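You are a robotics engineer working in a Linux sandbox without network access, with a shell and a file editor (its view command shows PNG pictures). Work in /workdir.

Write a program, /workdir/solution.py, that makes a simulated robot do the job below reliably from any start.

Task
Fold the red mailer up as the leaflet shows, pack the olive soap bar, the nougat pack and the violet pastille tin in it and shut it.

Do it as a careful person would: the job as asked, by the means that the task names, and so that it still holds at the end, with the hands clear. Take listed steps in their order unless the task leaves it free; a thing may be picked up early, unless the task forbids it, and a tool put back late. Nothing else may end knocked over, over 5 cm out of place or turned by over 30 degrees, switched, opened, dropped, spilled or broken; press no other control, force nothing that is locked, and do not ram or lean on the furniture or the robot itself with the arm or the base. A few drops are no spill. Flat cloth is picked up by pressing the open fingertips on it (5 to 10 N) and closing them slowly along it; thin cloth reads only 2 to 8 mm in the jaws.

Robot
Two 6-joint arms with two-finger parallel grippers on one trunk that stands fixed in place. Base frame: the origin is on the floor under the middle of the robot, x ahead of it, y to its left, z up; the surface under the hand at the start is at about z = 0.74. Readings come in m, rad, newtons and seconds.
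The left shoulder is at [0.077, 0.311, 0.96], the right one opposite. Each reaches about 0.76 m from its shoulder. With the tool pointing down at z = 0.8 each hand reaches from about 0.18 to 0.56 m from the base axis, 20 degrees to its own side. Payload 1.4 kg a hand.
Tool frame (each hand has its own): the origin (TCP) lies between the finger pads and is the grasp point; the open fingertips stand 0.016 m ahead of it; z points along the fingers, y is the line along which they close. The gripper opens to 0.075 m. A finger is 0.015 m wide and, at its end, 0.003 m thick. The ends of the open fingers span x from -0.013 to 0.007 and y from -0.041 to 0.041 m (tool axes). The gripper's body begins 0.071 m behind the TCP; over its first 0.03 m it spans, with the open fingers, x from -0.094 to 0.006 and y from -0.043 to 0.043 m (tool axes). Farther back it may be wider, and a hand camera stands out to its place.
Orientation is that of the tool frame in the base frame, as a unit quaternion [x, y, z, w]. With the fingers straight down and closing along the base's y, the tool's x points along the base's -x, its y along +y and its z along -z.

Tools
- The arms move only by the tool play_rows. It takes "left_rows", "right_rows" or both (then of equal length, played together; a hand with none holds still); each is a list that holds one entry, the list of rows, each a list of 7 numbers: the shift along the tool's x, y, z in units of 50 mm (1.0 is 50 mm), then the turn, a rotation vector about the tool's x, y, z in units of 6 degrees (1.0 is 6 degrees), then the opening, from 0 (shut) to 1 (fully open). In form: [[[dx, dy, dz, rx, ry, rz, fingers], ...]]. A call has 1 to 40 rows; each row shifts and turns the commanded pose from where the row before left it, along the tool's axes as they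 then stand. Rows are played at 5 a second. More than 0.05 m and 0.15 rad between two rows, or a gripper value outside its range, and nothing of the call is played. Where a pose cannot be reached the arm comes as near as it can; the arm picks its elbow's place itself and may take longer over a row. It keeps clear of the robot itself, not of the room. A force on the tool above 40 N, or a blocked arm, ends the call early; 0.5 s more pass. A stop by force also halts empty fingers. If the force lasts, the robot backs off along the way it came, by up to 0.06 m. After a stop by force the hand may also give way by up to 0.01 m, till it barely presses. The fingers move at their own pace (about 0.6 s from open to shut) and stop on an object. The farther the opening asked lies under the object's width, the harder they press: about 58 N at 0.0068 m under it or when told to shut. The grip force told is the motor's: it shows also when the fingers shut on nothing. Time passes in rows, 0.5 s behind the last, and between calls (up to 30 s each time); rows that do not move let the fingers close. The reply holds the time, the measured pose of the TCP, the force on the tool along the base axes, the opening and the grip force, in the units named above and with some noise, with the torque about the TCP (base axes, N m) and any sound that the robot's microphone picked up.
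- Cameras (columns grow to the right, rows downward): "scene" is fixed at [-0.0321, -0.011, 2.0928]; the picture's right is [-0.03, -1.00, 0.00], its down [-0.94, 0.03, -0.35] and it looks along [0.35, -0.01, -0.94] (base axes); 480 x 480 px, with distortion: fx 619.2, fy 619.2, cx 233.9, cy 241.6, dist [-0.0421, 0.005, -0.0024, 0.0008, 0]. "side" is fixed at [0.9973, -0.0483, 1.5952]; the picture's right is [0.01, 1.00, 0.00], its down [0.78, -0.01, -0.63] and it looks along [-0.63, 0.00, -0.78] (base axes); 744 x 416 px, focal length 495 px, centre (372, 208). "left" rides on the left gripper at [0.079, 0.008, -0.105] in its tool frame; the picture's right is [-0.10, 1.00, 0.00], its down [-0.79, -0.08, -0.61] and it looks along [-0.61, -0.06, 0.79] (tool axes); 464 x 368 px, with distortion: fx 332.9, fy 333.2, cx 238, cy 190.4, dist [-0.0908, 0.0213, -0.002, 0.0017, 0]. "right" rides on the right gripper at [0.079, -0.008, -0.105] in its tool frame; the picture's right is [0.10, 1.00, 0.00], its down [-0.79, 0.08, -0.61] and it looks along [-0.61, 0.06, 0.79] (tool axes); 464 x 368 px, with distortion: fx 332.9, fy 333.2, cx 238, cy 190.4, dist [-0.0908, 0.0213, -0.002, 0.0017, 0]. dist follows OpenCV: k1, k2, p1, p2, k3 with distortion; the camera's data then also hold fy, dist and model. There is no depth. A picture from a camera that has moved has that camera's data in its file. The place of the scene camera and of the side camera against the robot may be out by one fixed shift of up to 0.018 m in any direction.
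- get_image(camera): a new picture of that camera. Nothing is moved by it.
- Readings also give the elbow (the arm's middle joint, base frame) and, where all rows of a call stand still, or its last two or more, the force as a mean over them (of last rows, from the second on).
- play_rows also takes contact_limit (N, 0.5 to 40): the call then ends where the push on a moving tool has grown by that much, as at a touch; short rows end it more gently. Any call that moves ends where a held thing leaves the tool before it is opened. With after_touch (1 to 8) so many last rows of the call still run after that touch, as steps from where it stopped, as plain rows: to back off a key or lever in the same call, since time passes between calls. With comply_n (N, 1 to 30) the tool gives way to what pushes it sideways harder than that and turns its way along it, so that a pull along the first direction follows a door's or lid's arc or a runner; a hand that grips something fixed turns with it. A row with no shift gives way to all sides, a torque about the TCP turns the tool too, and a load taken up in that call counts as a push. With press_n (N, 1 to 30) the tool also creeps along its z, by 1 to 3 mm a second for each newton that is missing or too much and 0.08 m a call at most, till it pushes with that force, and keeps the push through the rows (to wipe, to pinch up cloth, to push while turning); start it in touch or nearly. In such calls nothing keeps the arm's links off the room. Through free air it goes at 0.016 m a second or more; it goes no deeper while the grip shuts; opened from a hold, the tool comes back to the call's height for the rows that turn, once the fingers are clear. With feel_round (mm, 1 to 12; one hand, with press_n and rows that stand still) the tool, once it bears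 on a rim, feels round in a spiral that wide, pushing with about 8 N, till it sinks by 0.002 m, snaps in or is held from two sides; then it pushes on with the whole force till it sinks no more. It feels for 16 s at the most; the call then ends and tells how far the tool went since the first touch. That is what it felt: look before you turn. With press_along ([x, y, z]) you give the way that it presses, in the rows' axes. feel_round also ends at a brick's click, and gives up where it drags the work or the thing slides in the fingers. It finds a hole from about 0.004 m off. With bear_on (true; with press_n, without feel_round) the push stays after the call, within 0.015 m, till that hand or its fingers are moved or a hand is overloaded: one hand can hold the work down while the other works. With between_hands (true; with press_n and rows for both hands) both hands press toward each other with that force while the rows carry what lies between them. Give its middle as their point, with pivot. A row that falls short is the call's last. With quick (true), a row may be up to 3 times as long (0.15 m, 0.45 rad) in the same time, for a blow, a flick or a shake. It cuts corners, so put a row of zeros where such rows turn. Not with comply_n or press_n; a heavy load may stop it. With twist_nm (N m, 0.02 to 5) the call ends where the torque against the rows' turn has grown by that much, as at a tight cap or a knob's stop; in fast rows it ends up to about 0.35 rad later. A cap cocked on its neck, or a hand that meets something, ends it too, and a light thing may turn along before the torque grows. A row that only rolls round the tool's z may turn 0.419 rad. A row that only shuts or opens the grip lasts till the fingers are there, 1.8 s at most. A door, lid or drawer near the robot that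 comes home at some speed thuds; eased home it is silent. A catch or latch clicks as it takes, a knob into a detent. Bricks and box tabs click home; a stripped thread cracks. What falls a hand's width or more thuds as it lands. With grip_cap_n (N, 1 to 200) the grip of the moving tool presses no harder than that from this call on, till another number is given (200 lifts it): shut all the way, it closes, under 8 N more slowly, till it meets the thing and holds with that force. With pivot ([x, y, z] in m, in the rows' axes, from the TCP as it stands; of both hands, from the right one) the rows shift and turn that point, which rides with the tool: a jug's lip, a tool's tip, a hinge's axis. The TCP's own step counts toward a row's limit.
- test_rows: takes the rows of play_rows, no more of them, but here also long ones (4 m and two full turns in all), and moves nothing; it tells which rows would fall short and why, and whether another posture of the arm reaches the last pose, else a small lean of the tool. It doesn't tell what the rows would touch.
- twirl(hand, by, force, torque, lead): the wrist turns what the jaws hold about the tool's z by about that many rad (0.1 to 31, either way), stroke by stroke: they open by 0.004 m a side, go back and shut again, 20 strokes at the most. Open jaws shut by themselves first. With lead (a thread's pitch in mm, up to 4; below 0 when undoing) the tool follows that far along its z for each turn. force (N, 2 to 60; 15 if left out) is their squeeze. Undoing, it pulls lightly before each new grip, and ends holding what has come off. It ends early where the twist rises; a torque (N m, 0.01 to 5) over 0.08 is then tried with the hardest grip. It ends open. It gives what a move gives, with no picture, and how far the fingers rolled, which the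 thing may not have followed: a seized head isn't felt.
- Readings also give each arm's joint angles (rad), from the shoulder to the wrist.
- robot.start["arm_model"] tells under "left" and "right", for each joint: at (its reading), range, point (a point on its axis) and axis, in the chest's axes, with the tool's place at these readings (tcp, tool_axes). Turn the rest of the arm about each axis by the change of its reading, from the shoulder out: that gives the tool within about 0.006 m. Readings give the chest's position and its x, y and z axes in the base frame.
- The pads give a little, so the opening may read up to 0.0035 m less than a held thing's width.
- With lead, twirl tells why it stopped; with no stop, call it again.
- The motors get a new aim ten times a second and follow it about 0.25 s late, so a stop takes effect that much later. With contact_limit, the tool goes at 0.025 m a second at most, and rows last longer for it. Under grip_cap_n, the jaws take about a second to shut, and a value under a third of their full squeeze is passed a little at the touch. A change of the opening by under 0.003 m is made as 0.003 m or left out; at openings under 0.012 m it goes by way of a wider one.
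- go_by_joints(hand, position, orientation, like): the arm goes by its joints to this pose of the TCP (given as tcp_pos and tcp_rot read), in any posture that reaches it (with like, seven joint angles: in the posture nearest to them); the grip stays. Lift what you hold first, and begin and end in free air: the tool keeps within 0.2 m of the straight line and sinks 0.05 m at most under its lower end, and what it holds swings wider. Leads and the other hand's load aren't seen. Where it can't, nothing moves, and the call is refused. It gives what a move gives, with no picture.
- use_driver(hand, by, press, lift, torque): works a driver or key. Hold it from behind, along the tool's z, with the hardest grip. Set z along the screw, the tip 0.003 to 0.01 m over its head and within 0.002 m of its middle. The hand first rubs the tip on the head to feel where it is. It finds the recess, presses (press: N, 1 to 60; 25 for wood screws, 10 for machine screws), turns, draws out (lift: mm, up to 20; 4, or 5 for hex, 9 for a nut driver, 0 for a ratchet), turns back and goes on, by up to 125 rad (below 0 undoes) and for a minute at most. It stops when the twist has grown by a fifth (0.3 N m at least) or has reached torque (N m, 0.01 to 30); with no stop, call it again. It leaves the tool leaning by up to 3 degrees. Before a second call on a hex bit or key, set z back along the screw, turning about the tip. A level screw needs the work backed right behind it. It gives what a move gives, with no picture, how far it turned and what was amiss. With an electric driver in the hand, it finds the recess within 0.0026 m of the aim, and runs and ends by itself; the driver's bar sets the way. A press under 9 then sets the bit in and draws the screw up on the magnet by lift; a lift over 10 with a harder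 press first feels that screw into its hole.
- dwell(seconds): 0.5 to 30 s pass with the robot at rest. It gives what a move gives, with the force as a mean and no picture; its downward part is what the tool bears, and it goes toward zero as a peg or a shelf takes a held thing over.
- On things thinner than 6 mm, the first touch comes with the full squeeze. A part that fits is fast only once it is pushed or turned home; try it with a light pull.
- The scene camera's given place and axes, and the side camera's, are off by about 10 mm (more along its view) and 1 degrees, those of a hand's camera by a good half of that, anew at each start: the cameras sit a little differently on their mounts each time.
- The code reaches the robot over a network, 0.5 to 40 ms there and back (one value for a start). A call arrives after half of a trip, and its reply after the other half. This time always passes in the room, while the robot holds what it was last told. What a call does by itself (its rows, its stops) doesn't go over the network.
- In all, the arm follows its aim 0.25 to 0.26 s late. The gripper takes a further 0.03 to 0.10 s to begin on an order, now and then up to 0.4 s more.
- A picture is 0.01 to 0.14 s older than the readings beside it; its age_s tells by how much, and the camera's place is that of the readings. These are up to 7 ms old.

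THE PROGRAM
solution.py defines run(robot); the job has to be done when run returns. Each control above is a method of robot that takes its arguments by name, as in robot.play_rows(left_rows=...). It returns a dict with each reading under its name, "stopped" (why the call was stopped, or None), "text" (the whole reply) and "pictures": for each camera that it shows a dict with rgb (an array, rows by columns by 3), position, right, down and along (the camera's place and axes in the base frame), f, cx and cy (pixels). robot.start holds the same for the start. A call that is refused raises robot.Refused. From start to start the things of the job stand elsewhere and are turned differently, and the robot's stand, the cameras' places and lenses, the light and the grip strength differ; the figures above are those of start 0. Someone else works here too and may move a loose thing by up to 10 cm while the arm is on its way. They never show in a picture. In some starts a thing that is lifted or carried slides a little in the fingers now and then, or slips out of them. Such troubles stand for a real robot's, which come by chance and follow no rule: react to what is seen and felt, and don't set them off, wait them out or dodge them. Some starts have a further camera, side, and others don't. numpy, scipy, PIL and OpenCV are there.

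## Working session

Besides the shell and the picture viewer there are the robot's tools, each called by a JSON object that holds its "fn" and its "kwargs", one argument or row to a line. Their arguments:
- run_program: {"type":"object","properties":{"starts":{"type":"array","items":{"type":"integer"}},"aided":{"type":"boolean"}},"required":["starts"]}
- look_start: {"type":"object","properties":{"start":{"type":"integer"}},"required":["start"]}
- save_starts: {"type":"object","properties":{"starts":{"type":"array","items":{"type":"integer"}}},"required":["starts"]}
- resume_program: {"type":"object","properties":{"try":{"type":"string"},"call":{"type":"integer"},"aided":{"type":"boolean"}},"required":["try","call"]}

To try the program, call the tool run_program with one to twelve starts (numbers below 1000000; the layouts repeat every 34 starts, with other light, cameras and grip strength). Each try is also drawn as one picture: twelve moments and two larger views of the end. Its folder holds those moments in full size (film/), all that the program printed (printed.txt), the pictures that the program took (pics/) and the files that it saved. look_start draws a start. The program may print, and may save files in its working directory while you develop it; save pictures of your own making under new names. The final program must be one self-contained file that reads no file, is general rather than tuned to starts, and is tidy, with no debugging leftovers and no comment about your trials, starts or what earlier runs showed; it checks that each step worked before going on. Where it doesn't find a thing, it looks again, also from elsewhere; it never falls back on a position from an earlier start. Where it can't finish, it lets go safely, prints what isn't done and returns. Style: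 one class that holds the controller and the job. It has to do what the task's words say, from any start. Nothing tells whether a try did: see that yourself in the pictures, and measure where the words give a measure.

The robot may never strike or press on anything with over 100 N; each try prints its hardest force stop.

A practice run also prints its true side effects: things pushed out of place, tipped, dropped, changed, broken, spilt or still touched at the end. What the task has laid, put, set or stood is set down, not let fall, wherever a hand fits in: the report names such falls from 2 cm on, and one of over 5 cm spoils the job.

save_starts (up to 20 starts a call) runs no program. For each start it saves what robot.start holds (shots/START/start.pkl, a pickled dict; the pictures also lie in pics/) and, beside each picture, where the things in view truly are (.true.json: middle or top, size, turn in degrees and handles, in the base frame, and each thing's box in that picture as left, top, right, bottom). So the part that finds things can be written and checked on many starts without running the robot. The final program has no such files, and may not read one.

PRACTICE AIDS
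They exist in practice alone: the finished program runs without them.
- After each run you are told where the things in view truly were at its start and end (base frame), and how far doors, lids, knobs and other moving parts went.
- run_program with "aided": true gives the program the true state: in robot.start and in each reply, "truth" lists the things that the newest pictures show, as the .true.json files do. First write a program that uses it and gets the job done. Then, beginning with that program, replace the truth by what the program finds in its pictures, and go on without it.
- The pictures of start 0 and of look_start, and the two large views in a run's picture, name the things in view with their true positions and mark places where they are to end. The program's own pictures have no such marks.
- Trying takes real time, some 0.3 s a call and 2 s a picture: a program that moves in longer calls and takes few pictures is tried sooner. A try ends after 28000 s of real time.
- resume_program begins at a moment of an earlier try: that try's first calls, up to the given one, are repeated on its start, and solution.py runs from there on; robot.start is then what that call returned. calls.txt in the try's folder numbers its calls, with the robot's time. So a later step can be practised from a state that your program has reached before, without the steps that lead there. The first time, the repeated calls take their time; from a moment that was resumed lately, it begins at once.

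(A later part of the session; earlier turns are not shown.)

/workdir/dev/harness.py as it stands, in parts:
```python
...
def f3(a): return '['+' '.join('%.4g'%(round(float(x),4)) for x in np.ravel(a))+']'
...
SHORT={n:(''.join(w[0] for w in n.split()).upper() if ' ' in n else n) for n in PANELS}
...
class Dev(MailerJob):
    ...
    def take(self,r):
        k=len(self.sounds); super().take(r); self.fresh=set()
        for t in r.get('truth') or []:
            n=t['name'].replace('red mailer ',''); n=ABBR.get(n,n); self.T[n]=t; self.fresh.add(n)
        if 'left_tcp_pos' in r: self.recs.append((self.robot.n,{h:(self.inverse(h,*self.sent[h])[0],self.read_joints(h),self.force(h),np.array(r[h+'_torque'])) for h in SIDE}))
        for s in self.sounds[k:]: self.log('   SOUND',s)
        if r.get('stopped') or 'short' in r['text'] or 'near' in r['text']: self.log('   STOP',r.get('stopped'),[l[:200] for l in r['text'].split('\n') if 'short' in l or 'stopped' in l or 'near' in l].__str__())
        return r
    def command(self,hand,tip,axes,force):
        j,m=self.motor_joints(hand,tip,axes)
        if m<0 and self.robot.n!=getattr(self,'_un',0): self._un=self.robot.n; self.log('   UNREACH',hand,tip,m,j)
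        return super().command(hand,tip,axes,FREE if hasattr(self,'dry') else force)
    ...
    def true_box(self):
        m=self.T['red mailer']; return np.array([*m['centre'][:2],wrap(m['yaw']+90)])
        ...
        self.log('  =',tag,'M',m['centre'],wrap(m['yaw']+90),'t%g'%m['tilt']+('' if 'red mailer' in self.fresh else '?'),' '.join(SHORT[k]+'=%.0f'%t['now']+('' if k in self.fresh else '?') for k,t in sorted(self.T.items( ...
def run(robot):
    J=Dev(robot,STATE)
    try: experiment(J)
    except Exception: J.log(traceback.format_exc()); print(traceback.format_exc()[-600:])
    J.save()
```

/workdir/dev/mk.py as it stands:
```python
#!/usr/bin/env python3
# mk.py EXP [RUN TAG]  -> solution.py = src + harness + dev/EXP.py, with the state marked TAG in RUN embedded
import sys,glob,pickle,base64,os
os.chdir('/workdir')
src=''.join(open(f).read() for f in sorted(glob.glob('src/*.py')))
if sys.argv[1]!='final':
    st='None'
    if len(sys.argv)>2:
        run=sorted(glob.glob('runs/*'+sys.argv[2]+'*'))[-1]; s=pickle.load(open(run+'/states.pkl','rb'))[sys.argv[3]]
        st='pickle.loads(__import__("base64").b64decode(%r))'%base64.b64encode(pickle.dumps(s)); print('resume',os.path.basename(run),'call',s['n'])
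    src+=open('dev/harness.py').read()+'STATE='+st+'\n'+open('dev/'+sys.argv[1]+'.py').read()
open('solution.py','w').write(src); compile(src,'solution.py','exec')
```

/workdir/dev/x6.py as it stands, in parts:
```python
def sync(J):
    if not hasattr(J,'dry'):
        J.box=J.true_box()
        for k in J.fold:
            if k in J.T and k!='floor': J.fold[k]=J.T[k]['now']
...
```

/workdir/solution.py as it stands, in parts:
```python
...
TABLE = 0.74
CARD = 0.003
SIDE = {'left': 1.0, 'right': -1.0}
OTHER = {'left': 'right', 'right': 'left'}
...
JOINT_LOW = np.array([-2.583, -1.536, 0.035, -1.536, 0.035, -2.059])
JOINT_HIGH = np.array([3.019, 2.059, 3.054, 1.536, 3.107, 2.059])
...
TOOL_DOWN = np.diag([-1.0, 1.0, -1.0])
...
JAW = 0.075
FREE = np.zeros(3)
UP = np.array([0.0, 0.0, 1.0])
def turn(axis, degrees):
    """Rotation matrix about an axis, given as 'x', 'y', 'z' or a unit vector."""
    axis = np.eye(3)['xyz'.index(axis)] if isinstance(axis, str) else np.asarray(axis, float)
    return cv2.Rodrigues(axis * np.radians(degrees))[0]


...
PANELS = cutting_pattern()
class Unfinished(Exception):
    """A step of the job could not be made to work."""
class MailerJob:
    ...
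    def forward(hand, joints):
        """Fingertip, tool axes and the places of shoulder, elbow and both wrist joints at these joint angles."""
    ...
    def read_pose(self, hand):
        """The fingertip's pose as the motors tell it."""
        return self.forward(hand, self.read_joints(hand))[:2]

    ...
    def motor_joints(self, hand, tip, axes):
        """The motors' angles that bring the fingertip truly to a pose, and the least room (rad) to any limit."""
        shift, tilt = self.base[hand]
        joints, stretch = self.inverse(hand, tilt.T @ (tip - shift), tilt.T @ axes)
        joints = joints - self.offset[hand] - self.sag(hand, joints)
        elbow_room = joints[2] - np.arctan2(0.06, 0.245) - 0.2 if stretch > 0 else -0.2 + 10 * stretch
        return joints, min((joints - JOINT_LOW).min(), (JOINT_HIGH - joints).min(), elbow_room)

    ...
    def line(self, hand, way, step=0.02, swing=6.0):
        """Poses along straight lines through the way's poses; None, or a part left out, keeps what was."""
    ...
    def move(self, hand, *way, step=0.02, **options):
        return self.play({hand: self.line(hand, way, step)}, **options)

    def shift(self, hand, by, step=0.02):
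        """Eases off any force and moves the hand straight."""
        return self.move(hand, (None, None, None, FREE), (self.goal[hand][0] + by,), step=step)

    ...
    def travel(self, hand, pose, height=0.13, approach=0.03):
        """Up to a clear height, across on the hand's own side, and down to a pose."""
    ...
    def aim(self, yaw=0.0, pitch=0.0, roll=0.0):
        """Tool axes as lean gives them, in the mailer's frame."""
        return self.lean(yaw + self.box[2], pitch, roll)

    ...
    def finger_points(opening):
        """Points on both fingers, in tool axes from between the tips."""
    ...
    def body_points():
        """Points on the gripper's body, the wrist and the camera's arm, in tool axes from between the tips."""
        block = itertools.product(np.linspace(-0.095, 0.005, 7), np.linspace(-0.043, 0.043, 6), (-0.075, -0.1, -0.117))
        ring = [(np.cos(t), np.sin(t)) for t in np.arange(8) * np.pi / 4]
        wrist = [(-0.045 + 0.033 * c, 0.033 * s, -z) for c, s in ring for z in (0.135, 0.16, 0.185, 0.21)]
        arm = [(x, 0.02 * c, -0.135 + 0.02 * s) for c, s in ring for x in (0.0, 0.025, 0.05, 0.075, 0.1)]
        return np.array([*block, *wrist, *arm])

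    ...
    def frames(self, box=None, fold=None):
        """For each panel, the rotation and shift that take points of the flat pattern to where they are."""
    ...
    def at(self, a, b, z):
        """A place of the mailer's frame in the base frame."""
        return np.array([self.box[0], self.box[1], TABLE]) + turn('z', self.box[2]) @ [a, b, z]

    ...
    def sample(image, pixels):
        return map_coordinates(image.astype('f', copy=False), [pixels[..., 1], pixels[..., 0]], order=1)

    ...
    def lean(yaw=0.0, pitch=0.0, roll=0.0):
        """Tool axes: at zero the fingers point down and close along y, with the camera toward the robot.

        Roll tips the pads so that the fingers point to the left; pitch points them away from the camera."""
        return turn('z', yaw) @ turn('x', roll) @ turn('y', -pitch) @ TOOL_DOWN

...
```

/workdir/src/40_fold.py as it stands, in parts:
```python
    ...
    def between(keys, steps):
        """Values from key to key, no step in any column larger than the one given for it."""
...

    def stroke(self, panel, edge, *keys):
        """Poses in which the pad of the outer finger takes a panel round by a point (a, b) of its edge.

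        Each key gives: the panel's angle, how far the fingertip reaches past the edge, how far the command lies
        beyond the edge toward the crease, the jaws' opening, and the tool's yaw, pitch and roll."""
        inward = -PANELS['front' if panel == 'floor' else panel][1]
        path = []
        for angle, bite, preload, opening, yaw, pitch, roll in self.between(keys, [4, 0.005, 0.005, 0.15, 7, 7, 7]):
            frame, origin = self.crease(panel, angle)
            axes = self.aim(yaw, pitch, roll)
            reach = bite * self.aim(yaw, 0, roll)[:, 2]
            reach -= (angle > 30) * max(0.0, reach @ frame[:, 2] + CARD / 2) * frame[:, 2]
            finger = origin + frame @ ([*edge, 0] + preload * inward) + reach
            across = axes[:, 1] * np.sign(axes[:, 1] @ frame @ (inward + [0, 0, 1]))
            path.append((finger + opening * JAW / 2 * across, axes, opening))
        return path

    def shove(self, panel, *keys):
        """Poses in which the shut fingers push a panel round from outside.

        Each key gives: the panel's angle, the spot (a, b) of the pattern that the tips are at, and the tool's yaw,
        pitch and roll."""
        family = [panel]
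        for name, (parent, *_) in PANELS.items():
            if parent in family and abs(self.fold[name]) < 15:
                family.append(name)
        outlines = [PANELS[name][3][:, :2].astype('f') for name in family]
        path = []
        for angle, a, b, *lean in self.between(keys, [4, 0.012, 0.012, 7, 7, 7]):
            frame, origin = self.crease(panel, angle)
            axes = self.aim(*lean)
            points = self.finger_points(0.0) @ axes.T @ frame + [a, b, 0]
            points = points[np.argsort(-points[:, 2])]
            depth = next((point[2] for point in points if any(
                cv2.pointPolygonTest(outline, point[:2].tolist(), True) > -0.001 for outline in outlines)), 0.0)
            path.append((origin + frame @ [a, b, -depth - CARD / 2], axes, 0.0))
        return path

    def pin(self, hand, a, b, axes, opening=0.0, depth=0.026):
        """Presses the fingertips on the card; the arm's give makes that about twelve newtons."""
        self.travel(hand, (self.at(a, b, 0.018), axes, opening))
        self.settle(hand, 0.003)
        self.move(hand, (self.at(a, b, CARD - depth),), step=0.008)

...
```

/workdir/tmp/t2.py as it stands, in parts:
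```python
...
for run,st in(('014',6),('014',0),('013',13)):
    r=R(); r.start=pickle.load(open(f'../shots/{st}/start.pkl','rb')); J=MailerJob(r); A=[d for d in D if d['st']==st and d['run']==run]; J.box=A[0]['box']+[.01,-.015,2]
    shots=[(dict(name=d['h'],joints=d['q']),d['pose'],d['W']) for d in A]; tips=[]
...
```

View /workdir/tmp/m.png

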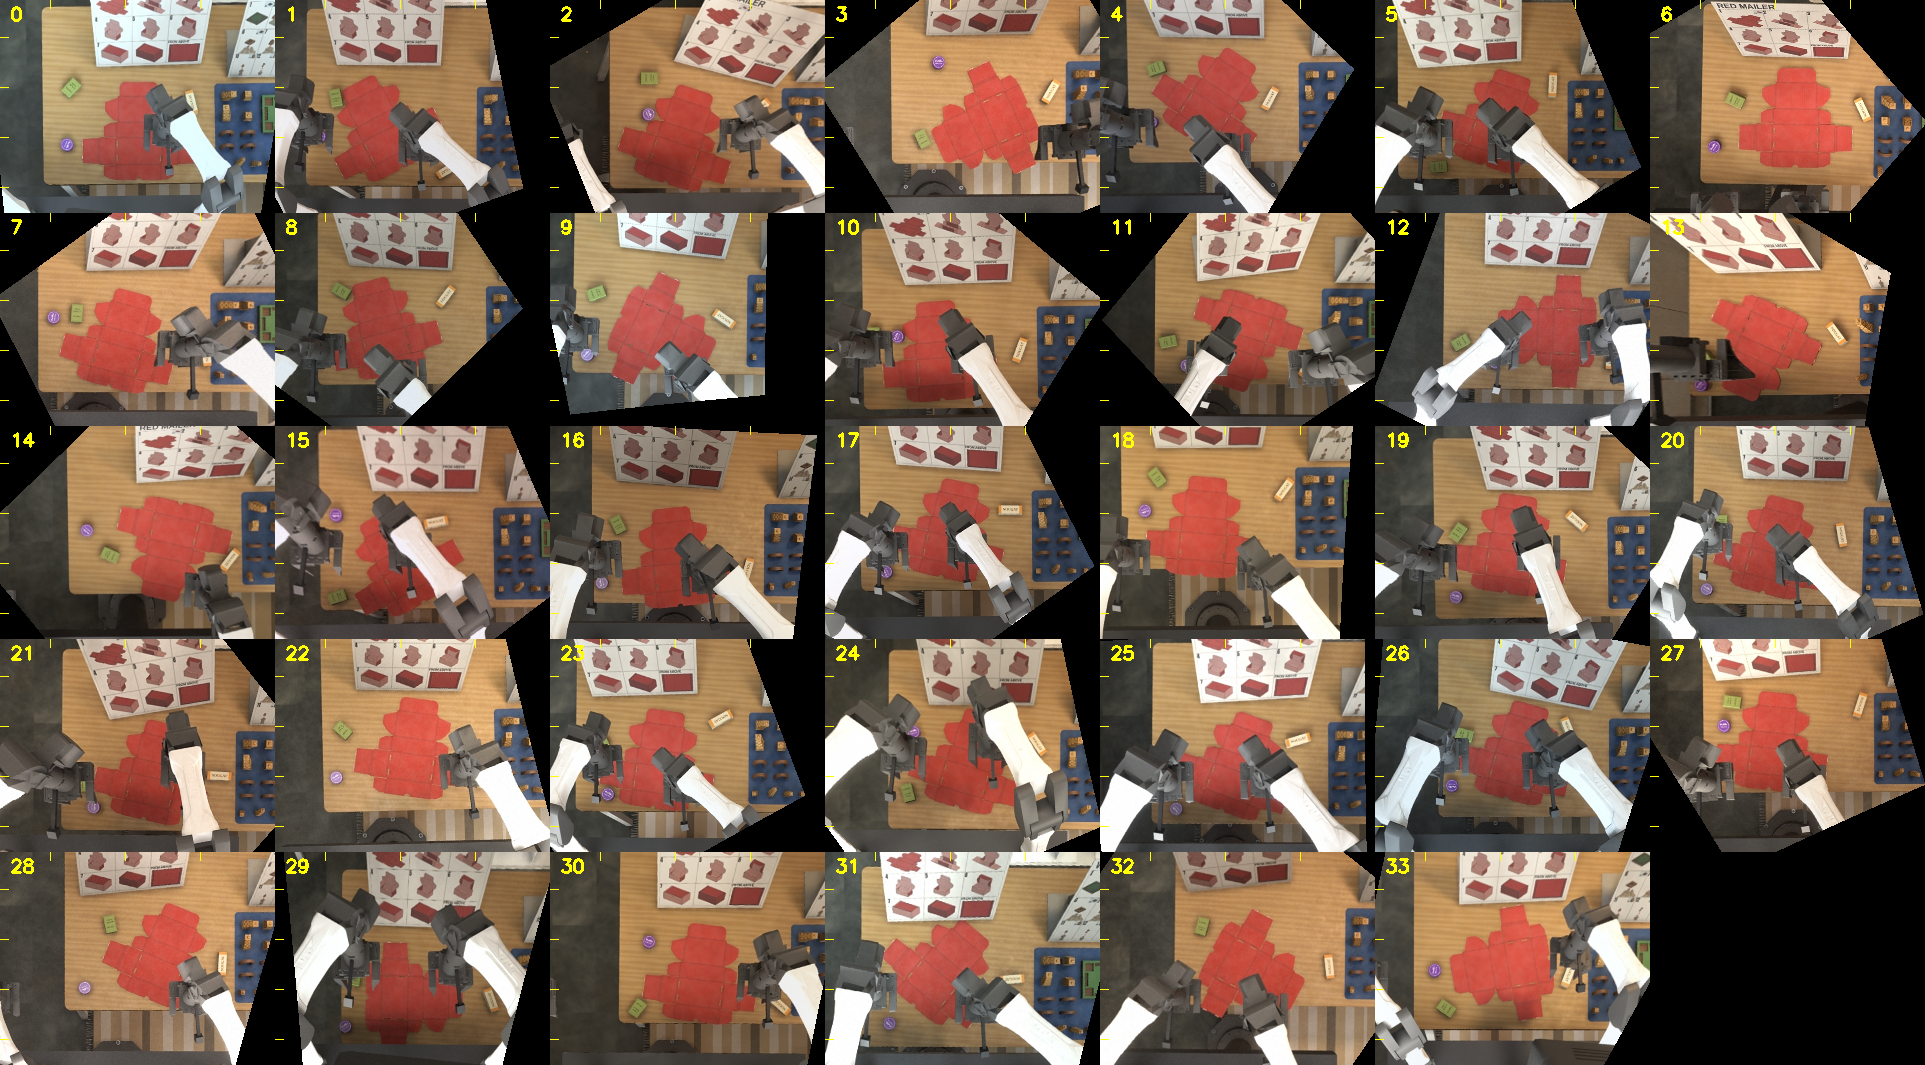

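```bash
cd /workdir
cat > dev/fake.py <<'E'
# offline check: runs job steps on an ideal kinematic robot and reports the least clearances (mm) since the last report
import sys,pickle,os,numpy as np
sys.path.insert(0,'/workdir'); os.chdir('/workdir/tmp')
import solution as S
from solution import *
class Stub:
    class Refused(Exception): pass
    def __init__(s,st=6): s.start=dict(pickle.load(open(f'../shots/{st}/start.pkl','rb')),text='')
RAD=dict(fore=.04,knuck=.068,wrist=.053,body=.03,cam=.015,fing=.016)
def caps(h,q):
    p,R,ch=MailerJob.forward(h,q); T=lambda *v:p+R@v
    seg=dict(fore=(ch[1],ch[2]),knuck=(ch[2],ch[3]),wrist=(ch[3],T(-.045,0,-.09)),body=(T(-.075,0,-.09),T(-.015,0,-.09)),cam=(T(0,0,-.135),T(.08,0,-.125)),fing=(T(-.03,0,-.06),T(0,0,0)))
    return np.vstack([np.linspace(*seg[k],6) for k in RAD])
RR=np.repeat(list(RAD.values()),6); NM=np.repeat(list(RAD),6); BP=MailerJob.body_points()
PATHS={n:PANELS[n][3][:,:2].astype('f') for n in PANELS}
class Dry(Dev):
    dry=True; quiet=False; panels=True
    def __init__(s,box,fold={}):
        super().__init__(Stub()); s.box=np.array(box,float); s.fold.update(fold); s.worst={}; s.reports=[]; s.calls=0; s.rows=0
        s.goal={h:(np.array([.25,.44*SIDE[h],.97]),TOOL_DOWN,1.,FREE) for h in SIDE}
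    def sag(s,h,j): return np.zeros(6)
    def pose(s,h): return s.goal[h][:2] if hasattr(s,'goal') else s.read_pose(h)
    def width(s,h): return max(s.goal[h][2]*JAW,getattr(s,'held',.0025)) if hasattr(s,'goal') else JAW
    def m(s,k,v,note=''):
        if v<s.worst.get(k,(9,))[0]: s.worst[k]=(v,note)
    def check(s,moving):
        C={}
        for h in SIDE:
            tip,R,op,F=s.goal[h]; q,room=s.motor_joints(h,tip,R); qc,room2=s.motor_joints(h,*MailerJob.command(s,h,tip,R,F)); C[h]=caps(h,qc)
            if h not in moving: continue
            if np.any(F): room=min(room,room2)
            lim=np.minimum(q-JOINT_LOW,JOINT_HIGH-q); s.m('room_'+h[0],room/10,'j%d'%(lim.argmin()+1) if lim.min()<=room+.03 else 'far')
            for qq in (q,qc):
                p,A,ch=s.forward(h,qq); P=np.vstack([s.finger_points(op)[::5],BP])@A.T+p; box=lambda P:np.linalg.norm(np.maximum(np.abs(P-[0,0,.845])-[.16,.43,.027],0),axis=1).min()
                s.m('plat_'+h[0],min(box(P),box(np.linspace(ch[2],ch[3],3))-.045))
            arm=np.vstack([np.linspace(ch[1],ch[2],8),np.linspace(ch[0],ch[1],8)]); s.m('self_'+h[0],np.linalg.norm(P[-40:,None]-arm[None],axis=2).min()-.045)
            B=BP@R.T+tip; Fp=s.finger_points(op); Fp=Fp[Fp[:,2]<-.035]@R.T+tip; s.m('table_'+h[0],min(B[:,2].min(),Fp[:,2].min()+.005)-TABLE)
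            if s.panels:
                for name,(ax,o) in s.frames().items():
                    if ax[2,2]>.995 and o[2]<.745: continue
                    L=(B-o)@ax; L=L[np.abs(L[:,2])<.015]; lo,hi=PATHS[name].min(0)-.015,PATHS[name].max(0)+.015; L=L[((L[:,:2]>lo)&(L[:,:2]<hi)).all(1)]
                    if len(L): s.m('card_'+h[0],min(np.hypot(max(0,-cv2.pointPolygonTest(PATHS[name],(float(l[0]),float(l[1])),True)),l[2]) for l in L),SHORT[name])
        D=np.linalg.norm(C['left'][:,None]-C['right'][None],axis=2)-RR[:,None]-RR[None]; i,j=np.unravel_index(D.argmin(),D.shape); s.m('arms',D.min(),NM[i]+'/'+NM[j])
    def play(s,paths,**o):
        n=max(map(len,paths.values())); s.calls+=1; s.rows+=n
        for i in range(n):
            for h,p in paths.items(): s.goal[h]=(*p[min(i,len(p)-1)],FREE)[:4]
            if i%2==1 or i==n-1: s.check(paths)
        return True
    def st(s,tag='',*a):
        lim=dict(room=.008,plat=.015,self=.01,table=.008,card=.01,arms=.025)
        t=' '.join('%s=%.0f%s'%(k,v*1000,'('+n+')' if n else '') for k,(v,n) in s.worst.items() if v<lim[k.split('_')[0]]); s.worst={}
        if t: s.reports.append(tag.strip()+': '+t)
    ang=note=st
    def wait(s,t): pass
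    def settle(s,*a,**k): pass
    def mark(s,t): pass
    def look(s,n): pass
    def log(s,*a): pass
    def track(s,*a,**k): return True
def run(f,boxes,fold={}):
    for b in boxes:
        J=Dry(b,fold); f(J); J.st('end'); print(b,' | '.join(J.reports) or 'ok')
E
python3 - <<'E'
s=open('/workdir/src/40_fold.py').read()
a=s.index("    def stroke(self"); b=s.index("    def shove(self"); c=s.index("    def pin(self")
s=s[:a]+'''    def stroke(self, panel, edge, yaw, *keys):
        """Poses in which the pad of the outer finger takes a panel round by a point (a, b) of its edge.

        The tool's yaw is about the one given. Each key gives: the panel's angle, how far the fingertip's leading
        corner reaches past the edge, the push toward the crease, the jaws' opening, and the tool's skew against
        the edge, its pitch, and its roll toward the crease."""
        inward = -PANELS['front' if panel == 'floor' else panel][1]
        sense = inward @ turn('z', yaw)[:, 1]
        path = []
        for angle, bite, push, opening, skew, pitch, roll in self.between(keys, [4, 0.005, 3, 0.15, 7.5, 7.5, 7.5]):
            frame, origin = self.crease(panel, angle)
            axes = self.aim(yaw + sense * skew, pitch, sense * roll)
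            corner = origin + frame @ [*edge, 0] + bite * self.aim(yaw, 0, sense * roll)[:, 2]
            across = axes[:, 1] * np.sign(axes[:, 1] @ frame @ (inward + UP))
            path.append((corner + 0.01 * axes[:, 0] + opening * JAW / 2 * across, axes, opening, push * frame @ inward))
        return path

'''+s[b:c]+'''    def pin(self, hand, a, b, axes, opening=0.0, force=16.0, height=0.13):
        """Presses the fingertips on the card."""
        self.travel(hand, (self.at(a, b, 0.015), axes, opening), height)
        self.settle(hand, 0.003)
        self.move(hand, (self.at(a, b, CARD),), (None, None, None, -force * UP), step=0.006)

    def get_under(self, hand, panel, edge, yaw, push=6.0, skew=18.0, roll=12.0, pitch=42.0):
        """Gets a finger under the edge of a flat panel while the other hand pins the blank.

        Friction lifts the edge a little on one corner of the pad; then the pad turns its other corner under it.
        Gives the last key of that stroke."""
        holder = OTHER[hand]
        way, crease = PANELS['front' if panel == 'floor' else panel][1:3]
        inward = turn('z', self.box[2]) @ -way
        raised = np.degrees(0.024 / (way[:2] @ edge + (crease if panel == 'floor' else -crease)))
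        tilt = (0.55, skew, -2, roll)
        tip, axes, opening, _ = self.stroke(panel, edge, yaw, (0, 0.0015, 0, *tilt))[0]
        self.travel(hand, (tip + 0.008 * (UP - inward), axes, opening), height=0.04)
        self.settle(hand)
        self.move(hand, (tip - 0.008 * inward, None, None, -3 * UP), (tip, None, None, inward - 2.5 * UP), step=0.004)
        pressing = self.goal[holder][3][2] * UP
        self.play({hand: self.line(hand, [(None, None, None, push * inward - 2 * UP)]),
                   holder: self.line(holder, [(None, None, None, pressing - push / 2 * inward)])})
        self.st('push', hand)
        last = (raised, 0, push, 0.45, -4, pitch, 38)
        self.play({hand: self.stroke(panel, edge, yaw, (0, 0.0015, push, *tilt), (raised / 2, 0, push, *tilt),
                                     (raised, 0, push, 0.55, skew, pitch / 3, roll),
                                     (raised, 0, push, 0.55, skew, pitch, roll), last)})
        return last

    def depth_in_blank(self, points):
        """How far inside the flat blank's outline points (a, b) lie."""
        cell, half = 0.002, 150
        shape = np.zeros((2 * half + 1,) * 2, 'u1')
        for _, _, _, outline in PANELS.values():
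            cv2.fillPoly(shape, [np.round(outline[:, :2] / cell + half).astype('i')], 1)
        shape = cv2.morphologyEx(shape, cv2.MORPH_CLOSE, np.ones((3, 3), 'u1'))
        return self.sample(cv2.distanceTransform(shape, cv2.DIST_L2, 5), points / cell + half) * cell

    def drag(self, *boxes):
        """Slides the flat blank through these poses, under the fingertips of both hands."""
        boxes = [self.box, *boxes]
        grid = np.array(list(itertools.product(np.arange(-0.1, 0.26, 0.01), np.arange(-0.21, 0.211, 0.01))))
        grid = grid[self.depth_in_blank(grid) > 0.018]
        tracks = np.array([box[:2] + grid @ turn('z', box[2])[:2, :2].T for box in boxes])
        middle = np.mean([box[:2] + turn('z', box[2])[:2, 0] * 0.05 for box in boxes], axis=0)
        spots, leans = {}, {}
        for hand, s in SIDE.items():
            wish = np.array([np.clip(middle[0], 0.36, 0.46), middle[1] + 0.12 * s])
            cost = np.linalg.norm(tracks - wish, axis=2).max(axis=0) + (tracks[..., 0].min(axis=0) < self.edge + 0.02)
            spots[hand] = np.array([*grid[cost.argmin()], CARD])
            leans[hand] = self.lean(-25 * s, 25, -8 * s)
            self.travel(hand, (self.at(*spots[hand]) + 0.012 * UP, leans[hand], 0.0), height=0.05)
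            self.settle(hand, 0.003)
        self.play({hand: self.line(hand, [(self.at(*spots[hand]),), (None, None, None, -8 * UP)], 0.006)
                   for hand in SIDE})
        paths = {hand: [] for hand in SIDE}
        for self.box in self.between(boxes, [0.01, 0.01, 3]):
            for hand, path in paths.items():
                way = self.at(*spots[hand]) - (path or [self.goal[hand]])[-1][0]
                path.append((self.at(*spots[hand]), leans[hand], 0.0, 2 * way / (np.linalg.norm(way) + 1e-6) - 8 * UP))
        self.play(paths)
        self.play({hand: self.line(hand, [(None, None, None, FREE), (self.goal[hand][0] + 0.03 * UP,)])
                   for hand in SIDE})
'''
open('/workdir/src/40_fold.py','w').write(s)
s=open('/workdir/dev/harness.py').read()
a=s.index("        if r.get('stopped') or 'short'"); b=s.index("        return r\n")
s=s[:a]+'''        if r.get('stopped') or 'out of reach' in r['text']:
            self.log('   STOP',(r.get('stopped') or '')[:110],re.findall(r'(\\w+) hand out of reach.*?\\((row.*?)\\)',r['text']).__str__()); self.stops=getattr(self,'stops',0)+1
            if self.stops>getattr(self,'max_stops',1): raise Unfinished('dev: stopped')
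'''+s[b:]
s=s.replace("def run(robot):\n    J=Dev","""def sync(J,folds=True):
    if hasattr(J,'dry'): return
    J.look('scene'); J.box=J.true_box()
    for k in J.fold:
        if folds and k in J.fresh and k!='floor': J.fold[k]=J.T[k]['now']
def run(robot):
    J=Dev""")
open('/workdir/dev/harness.py','w').write(s)
E
cat > dev/x8.py <<'E'
def tilt(J): 
    m=J.T['red mailer']; return '%.0f%s'%((m['centre'][2]-.7415)/.054*57.3,'' if 'red mailer' in J.fresh else '?')
def place(J):
    J.edge=.245
    J.drag(np.array([.39,-.05,-5]),np.array([.39,-.02,-35])); J.st('drag','left'); sync(J); J.ang()
    J.drag(np.array([.39,.0,-65])); J.st('drag','left'); sync(J); J.ang(); J.mark('placed')
def trial(J,**kw):
    o='right'; h='left'; E=(-.1172,.055)
    J.pin(o,.13,.05,J.aim(45,25,10),height=.03)
    k=J.get_under(h,'floor',E,90,**kw); J.st('under',h); J.look('side'); t1=tilt(J) if not hasattr(J,'dry') else 0
    J.play({h:J.stroke('floor',E,90,k,(k[0],0,1,.45,0,k[5],40),(k[0]+3,.008,0,.45,0,k[5],42)),o:J.line(o,[(None,None,None,-16*UP)])}); J.wait(1.); J.look('side'); J.st('eased',h)
    if not hasattr(J,'dry'): J.log('RESULT',kw,t1,tilt(J),np.round((J.true_box()-J.box)*[1000,1000,1],1))
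    J.move(h,(J.at(-.16,.05,.03),J.aim(90,20,-12),.55,FREE)); J.shift(o,.015*UP); sync(J,False)
def experiment(J):
    place(J)
    for kw in [{},dict(push=4),dict(push=9),dict(roll=25),dict(roll=3),dict(skew=30),dict(pitch=50),dict(skew=10),dict(push=2.5),{}]: trial(J,**kw)
E
cat > tmp/d.py <<'E'
import sys; sys.path.insert(0,'/workdir/dev'); import fake,solution as S
fake.run(S.place,[[.417,-.08,0]])
fake.run(S.trial,[[x,y,-65] for x in (.375,.435) for y in (-.05,.07)])
E
python3 dev/mk.py x8 015 cal; python3 tmp/d.py
```

```text
resume 015_start6 call 31
[0.417, -0.08, 0] ok
[0.375, -0.05, -65] ok
[0.375, 0.07, -65] ok
[0.435, -0.05, -65] ok
[0.435, 0.07, -65] ok
```

{"fn": "resume_program", "kwargs": {
  "try": "015_start6",
  "call": 31,
  "aided": true
}}

```text
start 6: the program ran to its end; ended at 126 s after 43 calls; force stops 0; side effects: gift mailer lid is still touched; picture: runs/029_start6/film.png
truly, at the start (base frame, m): red mailer middle [0.417, -0.08, 0.741], turned -90.0 degrees; olive soap bar middle [0.566, 0.16, 0.748], turned -23.0 degrees; red mailer inside top [0.421, -0.08, 0.743], turned -90.0 degrees; nougat pack middle [0.536, -0.344, 0.748], turned -64.0 degrees; violet pastille tin middle [0.382, 0.238, 0.748], turned -32.0 degrees; red mailer right front ear middle [0.333, -0.194, 0.741], turned to -0.0 degrees (shut 90.0, open 0.0); red mailer front wall middle [0.332, -0.08, 0.741], turned to 0.0 degrees (shut 90.0, open 0.0); red mailer left front ear middle [0.333, 0.034, 0.741], turned to -0.0 degrees (shut 90.0, open 0.0); red mailer right outer wall middle [0.417, -0.205, 0.741], turned to -0.0 degrees (shut 90.0, open 0.0); red mailer right wall top middle [0.417, -0.24, 0.741], turned to 0.0 degrees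 (shut 90.0, open 0.0); red mailer left wall top middle [0.417, 0.08, 0.741], turned to 0.0 degrees (shut 90.0, open 0.0); red mailer left inner wall middle [0.417, 0.114, 0.741], turned to 0.0 degrees (shut 90.0, open 0.0); red mailer left outer wall middle [0.417, 0.045, 0.741], turned to -0.0 degrees (shut 90.0, open 0.0); red mailer right inner wall middle [0.417, -0.274, 0.741], turned to 0.0 degrees (shut 90.0, open 0.0); red mailer right back ear middle [0.501, -0.194, 0.741], turned to 0.0 degrees (shut 90.0, open 0.0); red mailer back wall middle [0.503, -0.08, 0.741], turned to -0.0 degrees (shut 90.0, open 0.0)
truly, at the end (base frame, m): red mailer middle [0.381, -0.021, 0.742], turned -133.0 degrees; olive soap bar middle [0.584, 0.156, 0.748], turned 2.0 degrees; red mailer inside top [0.384, -0.023, 0.743], turned -133.0 degrees; nougat pack middle [0.536, -0.344, 0.748], turned -64.0 degrees; violet pastille tin middle [0.382, 0.238, 0.748], turned -32.0 degrees; red mailer lid middle [0.506, -0.136, 0.741], turned to 0.2 degrees (shut 90.0, open 0.0); red mailer back wall middle [0.444, -0.079, 0.742], turned to -0.3 degrees (shut 90.0, open 0.0); red mailer left lid wing middle [0.577, -0.058, 0.742], turned to 0.1 degrees (shut 90.0, open 0.0); red mailer front wall middle [0.319, 0.037, 0.742], turned to 0.6 degrees (shut 90.0, open 0.0); red mailer left back ear middle [0.52, 0.006, 0.742], turned to 0.1 degrees (shut 90.0, open 0.0); red mailer left front ear middle [0.397, 0.12, 0.742], turned to 0.0 degrees (shut 90.0, open 0.0); red mailer tuck flap middle [0.565, -0.19, 0.742], turned to 0.0 degrees (shut 90.0, open 0.0); red mailer left outer wall middle [0.466, 0.071, 0.742], turned to 0.1 degrees (shut 90.0, open 0.0); red mailer right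 lid wing middle [0.435, -0.213, 0.742], turned to 0.0 degrees (shut 90.0, open 0.0); red mailer right back ear middle [0.366, -0.161, 0.742], turned to 0.0 degrees (shut 90.0, open 0.0); red mailer right front ear middle [0.242, -0.047, 0.742], turned to -0.0 degrees (shut 90.0, open 0.0)
truly, parts that move: red mailer right front ear turns from 90 (shut) to 0 (open) degrees: -0 at the start, -0 to -0 on the way, -0 at the end; red mailer front wall turns from 90 (shut) to 0 (open) degrees: 0 at the start, 0 to 1.5 on the way, 0.6 at the end; red mailer left front ear turns from 90 (shut) to 0 (open) degrees: -0 at the start, -0 to -0 on the way, 0 at the end; red mailer right outer wall turns from 90 (shut) to 0 (open) degrees: -0 at the start, -0 to -0 on the way, 0 at the end; red mailer right wall top turns from 90 (shut) to 0 (open) degrees: 0 at the start, 0 to 0 on the way, 0 at the end; red mailer left wall top turns from 90 (shut) to 0 (open) degrees: 0 at the start, 0 to 0.1 on the way, 0 at the end; red mailer left inner wall turns from 90 (shut) to 0 (open) degrees: 0 at the start, 0 to 0 on the way, -0 at the end; red mailer left outer wall turns from 90 (shut) to 0 (open) degrees: -0 at the start, -0.2 to 0.1 on the way, 0.1 at the end
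", line 250, in move
    return self.play({hand: self.line(hand, way, step)}, **options)
           ~~~~~~~~~^^^^^^^^^^^^^^^^^^^^^^^^^^^^^^^^^^^^^^^^^^^^^^^
  File "solution.py", line 225, in play
    reply = self.take(self.robot.play_rows(**{f'{hand}_rows': [rows[hand][first:first + 40]] for hand in rows},
                                           **options))
  File "solution.py", line 793, in take
    if self.stops>getattr(self,'max_stops',1): raise Unfinished('dev: stopped')
                                               ^^^^^^^^^^^^^^^^^^^^^^^^^^^^^^^^
<run_path>.Unfinished: dev: stopped
```

```bash
cd /workdir && dev/lg | cut -c1-150
```

```text
== runs/029_start6
#38 drag l at [16.2 110.3 27.9] err [-3.8 .3 -5.1] F [0 -1 -3] w 0
#39 = M [.392 -.043 .742] -19 t0 
#44 drag l at [-34.8 85.7 26.1] err [-4.8 -4.3 -6.9] F [1 -0 -2] w 0
#45 = M [.38 -.021 .742] -42 t0 
#45 MARK placed
#53 push l at [-97.8 43.9 6.1] err [3.1 4.6 1.5] F [-9 -1 1] w 41.5
#53 UNREACH left [.3401 .0806 .7705] -.05492 [1.087 .4221 2.483 -.11 2.496 2.114]
#54 under l at [-85.8 47.2 32.1] err [11.8 -1.6 1.6] F [-3 2 -1] w 33.5
#58 eased l at [-93.4 50.3 31.9] err [-1.7 2.7 -2.7] F [-1 -1 0] w 33.5
#58 RESULT {} 16 12 [1 0 -1]
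#59 STOP [('left', "row 6: the arm would meet the robot's body; short by .007 m and .07 rad")]
#68 push l at [-98.9 44.1 6.8] err [1.9 4.8 2.1] F [-8 -1 2] w 42.8
#68 UNREACH left [.3429 .0813 .7705] -.00456 [1.073 .4163 2.502 -.1629 2.488 2.064]
#69 under l at [-72.6 42.6 43.5] err [25 -6.2 13] F [-1 0 2] w 33.8
#73 eased l at [-91 47.4 36.2] err [.7 -.1 1.5] F [0 -2 0] w 33.8
#73 RESULT {'push': 4} 1 1 [0 0 0]
#74 STOP [('left', "row 6: the arm would meet the robot's body; short by .008 m and .087 rad")]
#74 Traceback (most recent call last):
 File "solution.py", line 821, in run
 try: experiment(J)
 ~~~~~~~~~~^^^
 File "solution.py", line 840, in experiment
 for kw in [{},dict(push=4),dict(push=9),dict(roll=25),dict(roll=3),dict(skew=30),dict(pitch=50),dict(skew=10),dict(push=2.5),{}]: trial(J,**kw)
 ~~~~~^^^^^^^^
 File "solution.py", line 837, in trial
 J.move(h,(J.at(-.16,.05,.03),J.aim(90,20,-12),.55,FREE)); J.shift(o,.015*UP); sync(J,False)
 ~~~~~~^^^^^^^^^^^^^^^^^^^^^^^^^^^^^^^^^^^^^^^^^^^^^^^^^^
 File "solution.py", line 250, in move
 return self.play({hand: self.line(hand, way, step)}, **options)
 ~~~~~~~~~^^^^^^^^^^^^^^^^^^^^^^^^^^^^^^^^^^^^^^^^^^^^^^^
 File "solution.py", line 225, in play
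 reply = self.take(self.robot.play_rows(**{f'{hand}_rows': [rows[hand][first:first + 40]] for hand in rows},
 **options))
 File "solution.py", line 793, in take
 if self.stops>getattr(self,'max_stops',1): raise Unfinished('dev: stopped')
 ^^^^^^^^^^^^^^^^^^^^^^^^^^^^^^^^
<run_path>.Unfinished: dev: stopped
```

```bash
cd /workdir && python3 - <<'E'
s=open('src/40_fold.py').read()
s=s.replace("push=6.0, skew=18.0, roll=12.0, pitch=42.0):","push=6.0, skew=18.0, roll=12.0, pitch=42.0, down=5.0, quick=False):")
s=s.replace("(tip - 0.008 * inward, None, None, -3 * UP), (tip, None, None, inward - 2.5 * UP), step=0.004)","(tip - 0.008 * inward, None, None, -down * UP), (tip, None, None, 2 * inward - down * UP), step=0.004)")
s=s.replace("push * inward - 2 * UP)])","push * inward - down * 0.8 * UP)])")
s=s.replace("""(raised, 0, push, 0.55, skew, pitch, roll), last)})""","""(raised, 0, push, 0.55, skew, pitch, roll), last)[::-1][::2 if quick else 1][::-1]},**({'quick':True} if quick else {}))""")
s=s.replace("def drag(self, *boxes):","def drag(self, *boxes, press=8, op=0.0, lean=(25,25,8)):").replace("self.lean(-25 * s, 25, -8 * s)","self.lean(-lean[0] * s, lean[1], -lean[2] * s)").replace("leans[hand], 0.0","leans[hand], op").replace("-8 * UP","-press * UP").replace("- 8 * UP","- press * UP")
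s=s.replace("        self.play(paths)\n","        self.play(paths)\n        self.st('dragged','left'); self.st('dragged','right'); self.log(spots['left'],spots['right'])\n")
open('src/40_fold.py','w').write(s)
s=open('dev/harness.py').read()
s=s.replace("except Exception: J.log(traceback.format_exc()); print(traceback.format_exc()[-600:])","except Unfinished as e: J.log('UNFINISHED',e)\n    except Exception: J.log(traceback.format_exc()[-700:])")
open('dev/harness.py','w').write(s)
s=open('dev/x8.py').read()
a=s.index('def place'); b=s.index('def trial')
s=s[:a]+'''def place(J):
    J.edge=.245
    for kw in [dict(press=4),dict(press=14),dict(press=8,op=.3,lean=(0,25,0)),dict(press=8,op=.3,lean=(80,0,0)),dict(press=8)]:
        to=np.array([.39,-.04,max(-70,J.box[2]-25)]); J.drag(to,**kw); sync(J); J.ang(str(kw)+f3(to))
        if J.box[2]<-60: break
    J.mark('placed')
'''+s[b:]
s=s.replace("J.at(-.16,.05,.03),J.aim(90,20,-12)","J.at(-.145,.06,.03),J.aim(90,15,-12)")
s=s.replace("[{},dict(push=4),dict(push=9),dict(roll=25),dict(roll=3),dict(skew=30),dict(pitch=50),dict(skew=10),dict(push=2.5),{}]","[dict(quick=1),dict(push=4),dict(push=4,quick=1),dict(roll=3),dict(roll=25),dict(skew=30),dict(skew=10),dict(down=8),{},dict(push=8)]")
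open('dev/x8.py','w').write(s)
E
python3 dev/mk.py x8 015 cal; python3 tmp/d.py
```

```text
resume 015_start6 call 31
[0.417, -0.08, 0] ok
[0.375, -0.05, -65] ok
[0.375, 0.07, -65] ok
[0.435, -0.05, -65] ok
[0.435, 0.07, -65] ok
```

{"fn": "resume_program", "kwargs": {
  "try": "015_start6",
  "call": 31,
  "aided": true
}}

```text
start 6: the program ran to its end; ended at 107 s after 27 calls; force stops 0; side effects: gift mailer left side is still touched; picture: runs/030_start6/film.png
truly, at the start (base frame, m): red mailer middle [0.417, -0.08, 0.741], turned -90.0 degrees; olive soap bar middle [0.566, 0.16, 0.748], turned -23.0 degrees; red mailer inside top [0.421, -0.08, 0.743], turned -90.0 degrees; nougat pack middle [0.536, -0.344, 0.748], turned -64.0 degrees; violet pastille tin middle [0.382, 0.238, 0.748], turned -32.0 degrees; red mailer right front ear middle [0.333, -0.194, 0.741], turned to -0.0 degrees (shut 90.0, open 0.0); red mailer front wall middle [0.332, -0.08, 0.741], turned to 0.0 degrees (shut 90.0, open 0.0); red mailer left front ear middle [0.333, 0.034, 0.741], turned to -0.0 degrees (shut 90.0, open 0.0); red mailer right outer wall middle [0.417, -0.205, 0.741], turned to -0.0 degrees (shut 90.0, open 0.0); red mailer right wall top middle [0.417, -0.24, 0.741], turned to 0.0 degrees (shut 90.0, open 0.0); red mailer left wall top middle [0.417, 0.08, 0.741], turned to 0.0 degrees (shut 90.0, open 0.0); red mailer left inner wall middle [0.417, 0.114, 0.741], turned to 0.0 degrees (shut 90.0, open 0.0); red mailer left outer wall middle [0.417, 0.045, 0.741], turned to -0.0 degrees (shut 90.0, open 0.0); red mailer right inner wall middle [0.417, -0.274, 0.741], turned to 0.0 degrees (shut 90.0, open 0.0); red mailer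 right back ear middle [0.501, -0.194, 0.741], turned to 0.0 degrees (shut 90.0, open 0.0); red mailer back wall middle [0.503, -0.08, 0.741], turned to -0.0 degrees (shut 90.0, open 0.0)
truly, at the end (base frame, m): red mailer middle [0.387, -0.046, 0.742], turned -124.0 degrees; olive soap bar middle [0.566, 0.16, 0.748], turned -23.0 degrees; red mailer inside top [0.39, -0.048, 0.743], turned -124.0 degrees; nougat pack middle [0.536, -0.344, 0.748], turned -64.0 degrees; violet pastille tin middle [0.382, 0.238, 0.748], turned -32.0 degrees; red mailer left outer wall middle [0.456, 0.058, 0.741], turned to -0.0 degrees (shut 90.0, open 0.0); red mailer right back ear middle [0.393, -0.187, 0.742], turned to 0.0 degrees (shut 90.0, open 0.0); red mailer left front ear middle [0.38, 0.095, 0.742], turned to 0.0 degrees (shut 90.0, open 0.0); red mailer right lid wing middle [0.469, -0.228, 0.742], turned to 0.0 degrees (shut 90.0, open 0.0); red mailer left wall top middle [0.476, 0.087, 0.742], turned to 0.1 degrees (shut 90.0, open 0.0); red mailer back wall middle [0.458, -0.094, 0.741], turned to -0.0 degrees (shut 90.0, open 0.0); red mailer lid middle [0.527, -0.14, 0.741], turned to 0.0 degrees (shut 90.0, open 0.0); red mailer front wall middle [0.316, 0.001, 0.742], turned to 0.0 degrees (shut 90.0, open 0.0); red mailer left inner wall middle [0.495, 0.115, 0.742], turned to -0.0 degrees (shut 90.0, open 0.0); red mailer left back ear middle [0.52, 0.002, 0.742], turned to 0.1 degrees (shut 90.0, open 0.0); red mailer right outer wall middle [0.317, -0.15, 0.742], turned to 0.0 degrees (shut 90.0, open 0.0)
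truly, parts that move: red mailer right front ear turns from 90 (shut) to 0 (open) degrees: -0 at the start, -0 to -0 on the way, -0 at the end; red mailer front wall turns from 90 (shut) to 0 (open) degrees: 0 at the start, 0 to 0 on the way, 0 at the end; red mailer left front ear turns from 90 (shut) to 0 (open) degrees: -0 at the start, -0 to -0 on the way, 0 at the end; red mailer right outer wall turns from 90 (shut) to 0 (open) degrees: -0 at the start, -0 to -0 on the way, 0 at the end; red mailer right wall top turns from 90 (shut) to 0 (open) degrees: 0 at the start, 0 to 0 on the way, 0 at the end; red mailer left wall top turns from 90 (shut) to 0 (open) degrees: 0 at the start, 0 to 0.1 on the way, 0.1 at the end; red mailer left inner wall turns from 90 (shut) to 0 (open) degrees: 0 at the start, 0 to 0 on the way, -0 at the end; red mailer left outer wall turns from 90 (shut) to 0 (open) degrees: -0 at the start, -0 to -0 on the way, -0 at the end
```

```bash
cd /workdir && dev/lg | cut -c1-150
```

```text
== runs/030_start6
#36 dragged l at [14.7 122.1 3.8] err [-5.3 2.1 .8] F [-1 -1 5] w 0
#36 dragged r at [97.1 -103.3 6.4] err [17.1 6.7 3.4] F [5 1 5] w 0
#36 [.02 .12 .003] [.08 -.11 .003]
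#38 = {'press': 4}[.39 -.04 -25.43] M [.4 -.054 .742] -16 t0 
#42 STOP stopped in row 9 (right hand): the arm was blocked (hand on something outside); the commanded pose is now the []
#42 dragged l at [-36.3 90.3 6] err [0 0 0] F [0 -0 2] w 0
#42 dragged r at [132.4 -60.4 8.5] err [0 0 0] F [0 1 -0] w 0
#42 [-.01 .11 .003] [.1 -.09 .003]
#44 = {'press': 14}[.39 -.04 -41] M [.393 -.054 .741] -20 t0 
#50 dragged l at [-31.3 77.9 1.9] err [-21.3 -12.1 -1.1] F [-4 -3 15] w 22
#50 dragged r at [112.9 -63.7 5.8] err [12.9 16.3 2.8] F [4 6 6] w 22.2
#50 [-.01 .09 .003] [.1 -.08 .003]
#52 = {'press': 8, 'op': .3, 'lean': (0, 25, 0)}[.39 -.04 -45] M [.388 -.05 .742] -29 t0 
#58 STOP stopped in row 7 (left hand): the arm was blocked (hand on something outside); the commanded pose is now the m []
#58 UNFINISHED dev: stopped
```

```bash
cd /workdir && python3 - <<'E'
s=open('src/40_fold.py').read()
a=s.index("            leans[hand] = self.lean(")
s=s[:a]+'''            leans[hand] = self.lean(-25 * s, 20, -8 * s)
            self.travel(hand, (self.at(*spots[hand]) + 0.012 * UP, leans[hand], 0.0), height=0.05)
            self.settle(hand, 0.003)
        self.play({hand: self.line(hand, [(self.at(*spots[hand]),), (None, None, None, -5 * UP)], 0.006)
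                   for hand in SIDE})
        paths = {hand: [] for hand in SIDE}
        for self.box in self.between(boxes, [0.01, 0.01, 3]):
            for hand, path in paths.items():
                way = self.at(*spots[hand]) - (path or [self.goal[hand]])[-1][0]
                path.append((self.at(*spots[hand]), leans[hand], 0.0, 3.5 * way / (np.linalg.norm(way) + 1e-6) - 5 * UP))
        self.play(paths)
        self.st('dragged','left'); self.st('dragged','right'); self.log(spots['left'],spots['right'])
        self.play({hand: self.line(hand, [(None, None, None, FREE), (self.goal[hand][0] + 0.03 * UP,)])
                   for hand in SIDE})
'''
s=s.replace("def drag(self, *boxes, press=8, op=0.0, lean=(25,25,8)):","def drag(self, *boxes):")
open('src/40_fold.py','w').write(s)
s=open('dev/x8.py').read()
a=s.index('def place'); b=s.index('def trial')
s=s[:a]+'''def place(J):
    J.edge=.245
    for i in range(5):
        to=np.array([.39,-.04,max(-70,J.box[2]-35)]); J.drag(to); sync(J); J.ang(f3(to))
        if J.box[2]<-60: break
    J.mark('placed')
'''+s[b:]
open('dev/x8.py','w').write(s)
E
python3 dev/mk.py x8 015 cal; python3 tmp/d.py
```

```text
resume 015_start6 call 31
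[0.417, -0.08, 0] ok
[0.375, -0.05, -65] ok
[0.375, 0.07, -65] ok
[0.435, -0.05, -65] ok
[0.435, 0.07, -65] ok
```

{"fn": "resume_program", "kwargs": {
  "try": "015_start6",
  "call": 31,
  "aided": true
}}

```text
start 6: the program ran to its end; ended at 303 s after 189 calls; force stops 0; side effects: none; picture: runs/031_start6/film.png
truly, at the start (base frame, m): red mailer middle [0.417, -0.08, 0.741], turned -90.0 degrees; olive soap bar middle [0.566, 0.16, 0.748], turned -23.0 degrees; red mailer inside top [0.421, -0.08, 0.743], turned -90.0 degrees; nougat pack middle [0.536, -0.344, 0.748], turned -64.0 degrees; violet pastille tin middle [0.382, 0.238, 0.748], turned -32.0 degrees; red mailer right front ear middle [0.333, -0.194, 0.741], turned to -0.0 degrees (shut 90.0, open 0.0); red mailer front wall middle [0.332, -0.08, 0.741], turned to 0.0 degrees (shut 90.0, open 0.0); red mailer left front ear middle [0.333, 0.034, 0.741], turned to -0.0 degrees (shut 90.0, open 0.0); red mailer right outer wall middle [0.417, -0.205, 0.741], turned to -0.0 degrees (shut 90.0, open 0.0); red mailer right wall top middle [0.417, -0.24, 0.741], turned to 0.0 degrees (shut 90.0, open 0.0); red mailer left wall top middle [0.417, 0.08, 0.741], turned to 0.0 degrees (shut 90.0, open 0.0); red mailer left inner wall middle [0.417, 0.114, 0.741], turned to 0.0 degrees (shut 90.0, open 0.0); red mailer left outer wall middle [0.417, 0.045, 0.741], turned to -0.0 degrees (shut 90.0, open 0.0); red mailer right inner wall middle [0.417, -0.274, 0.741], turned to 0.0 degrees (shut 90.0, open 0.0); red mailer right back ear middle [0.501, -0.194, 0.741], turned to 0.0 degrees (shut 90.0, open 0.0); red mailer back wall middle [0.503, -0.08, 0.741], turned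 to -0.0 degrees (shut 90.0, open 0.0)
truly, at the end (base frame, m): red mailer middle [0.395, -0.042, 0.742], turned -152.0 degrees; olive soap bar middle [0.578, 0.157, 0.748], turned -7.0 degrees; red mailer inside top [0.397, -0.045, 0.743], turned -152.0 degrees; nougat pack middle [0.536, -0.344, 0.748], turned -64.0 degrees; violet pastille tin middle [0.382, 0.238, 0.748], turned -32.0 degrees; red mailer back wall middle [0.436, -0.117, 0.742], turned to -0.1 degrees (shut 90.0, open 0.0); red mailer lid middle [0.475, -0.191, 0.742], turned to 0.1 degrees (shut 90.0, open 0.0); red mailer left lid wing middle [0.568, -0.142, 0.742], turned to 0.2 degrees (shut 90.0, open 0.0); red mailer left back ear middle [0.535, -0.062, 0.742], turned to 0.1 degrees (shut 90.0, open 0.0); red mailer front wall middle [0.355, 0.034, 0.742], turned to 1.1 degrees (shut 90.0, open 0.0); red mailer left front ear middle [0.456, 0.086, 0.742], turned to 0.1 degrees (shut 90.0, open 0.0); red mailer tuck flap middle [0.513, -0.262, 0.742], turned to 0.0 degrees (shut 90.0, open 0.0); red mailer left outer wall middle [0.506, 0.017, 0.742], turned to 0.0 degrees (shut 90.0, open 0.0); red mailer right lid wing middle [0.383, -0.241, 0.742], turned to 0.1 degrees (shut 90.0, open 0.0); red mailer right back ear middle [0.335, -0.169, 0.742], turned to 0.0 degrees (shut 90.0, open 0.0); red mailer left wall top middle [0.536, 0.034, 0.742], turned to 0.1 degrees (shut 90.0, open 0.0)
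truly, parts that move: red mailer right front ear turns from 90 (shut) to 0 (open) degrees: -0 at the start, -1.4 to -0 on the way, -1.4 at the end; red mailer front wall turns from 90 (shut) to 0 (open) degrees: 0 at the start, 0 to 2.5 on the way, 1.1 at the end; red mailer left front ear turns from 90 (shut) to 0 (open) degrees: -0 at the start, -0 to 0.1 on the way, 0.1 at the end; red mailer right outer wall turns from 90 (shut) to 0 (open) degrees: -0 at the start, -0 to -0 on the way, 0 at the end; red mailer right wall top turns from 90 (shut) to 0 (open) degrees: 0 at the start, 0 to 0 on the way, 0 at the end; red mailer left wall top turns from 90 (shut) to 0 (open) degrees: 0 at the start, 0 to 0.1 on the way, 0.1 at the end; red mailer left inner wall turns from 90 (shut) to 0 (open) degrees: 0 at the start, 0 to 0.1 on the way, 0.1 at the end; red mailer left outer wall turns from 90 (shut) to 0 (open) degrees: -0 at the start, -0.1 to -0 on the way, 0 at the end
```

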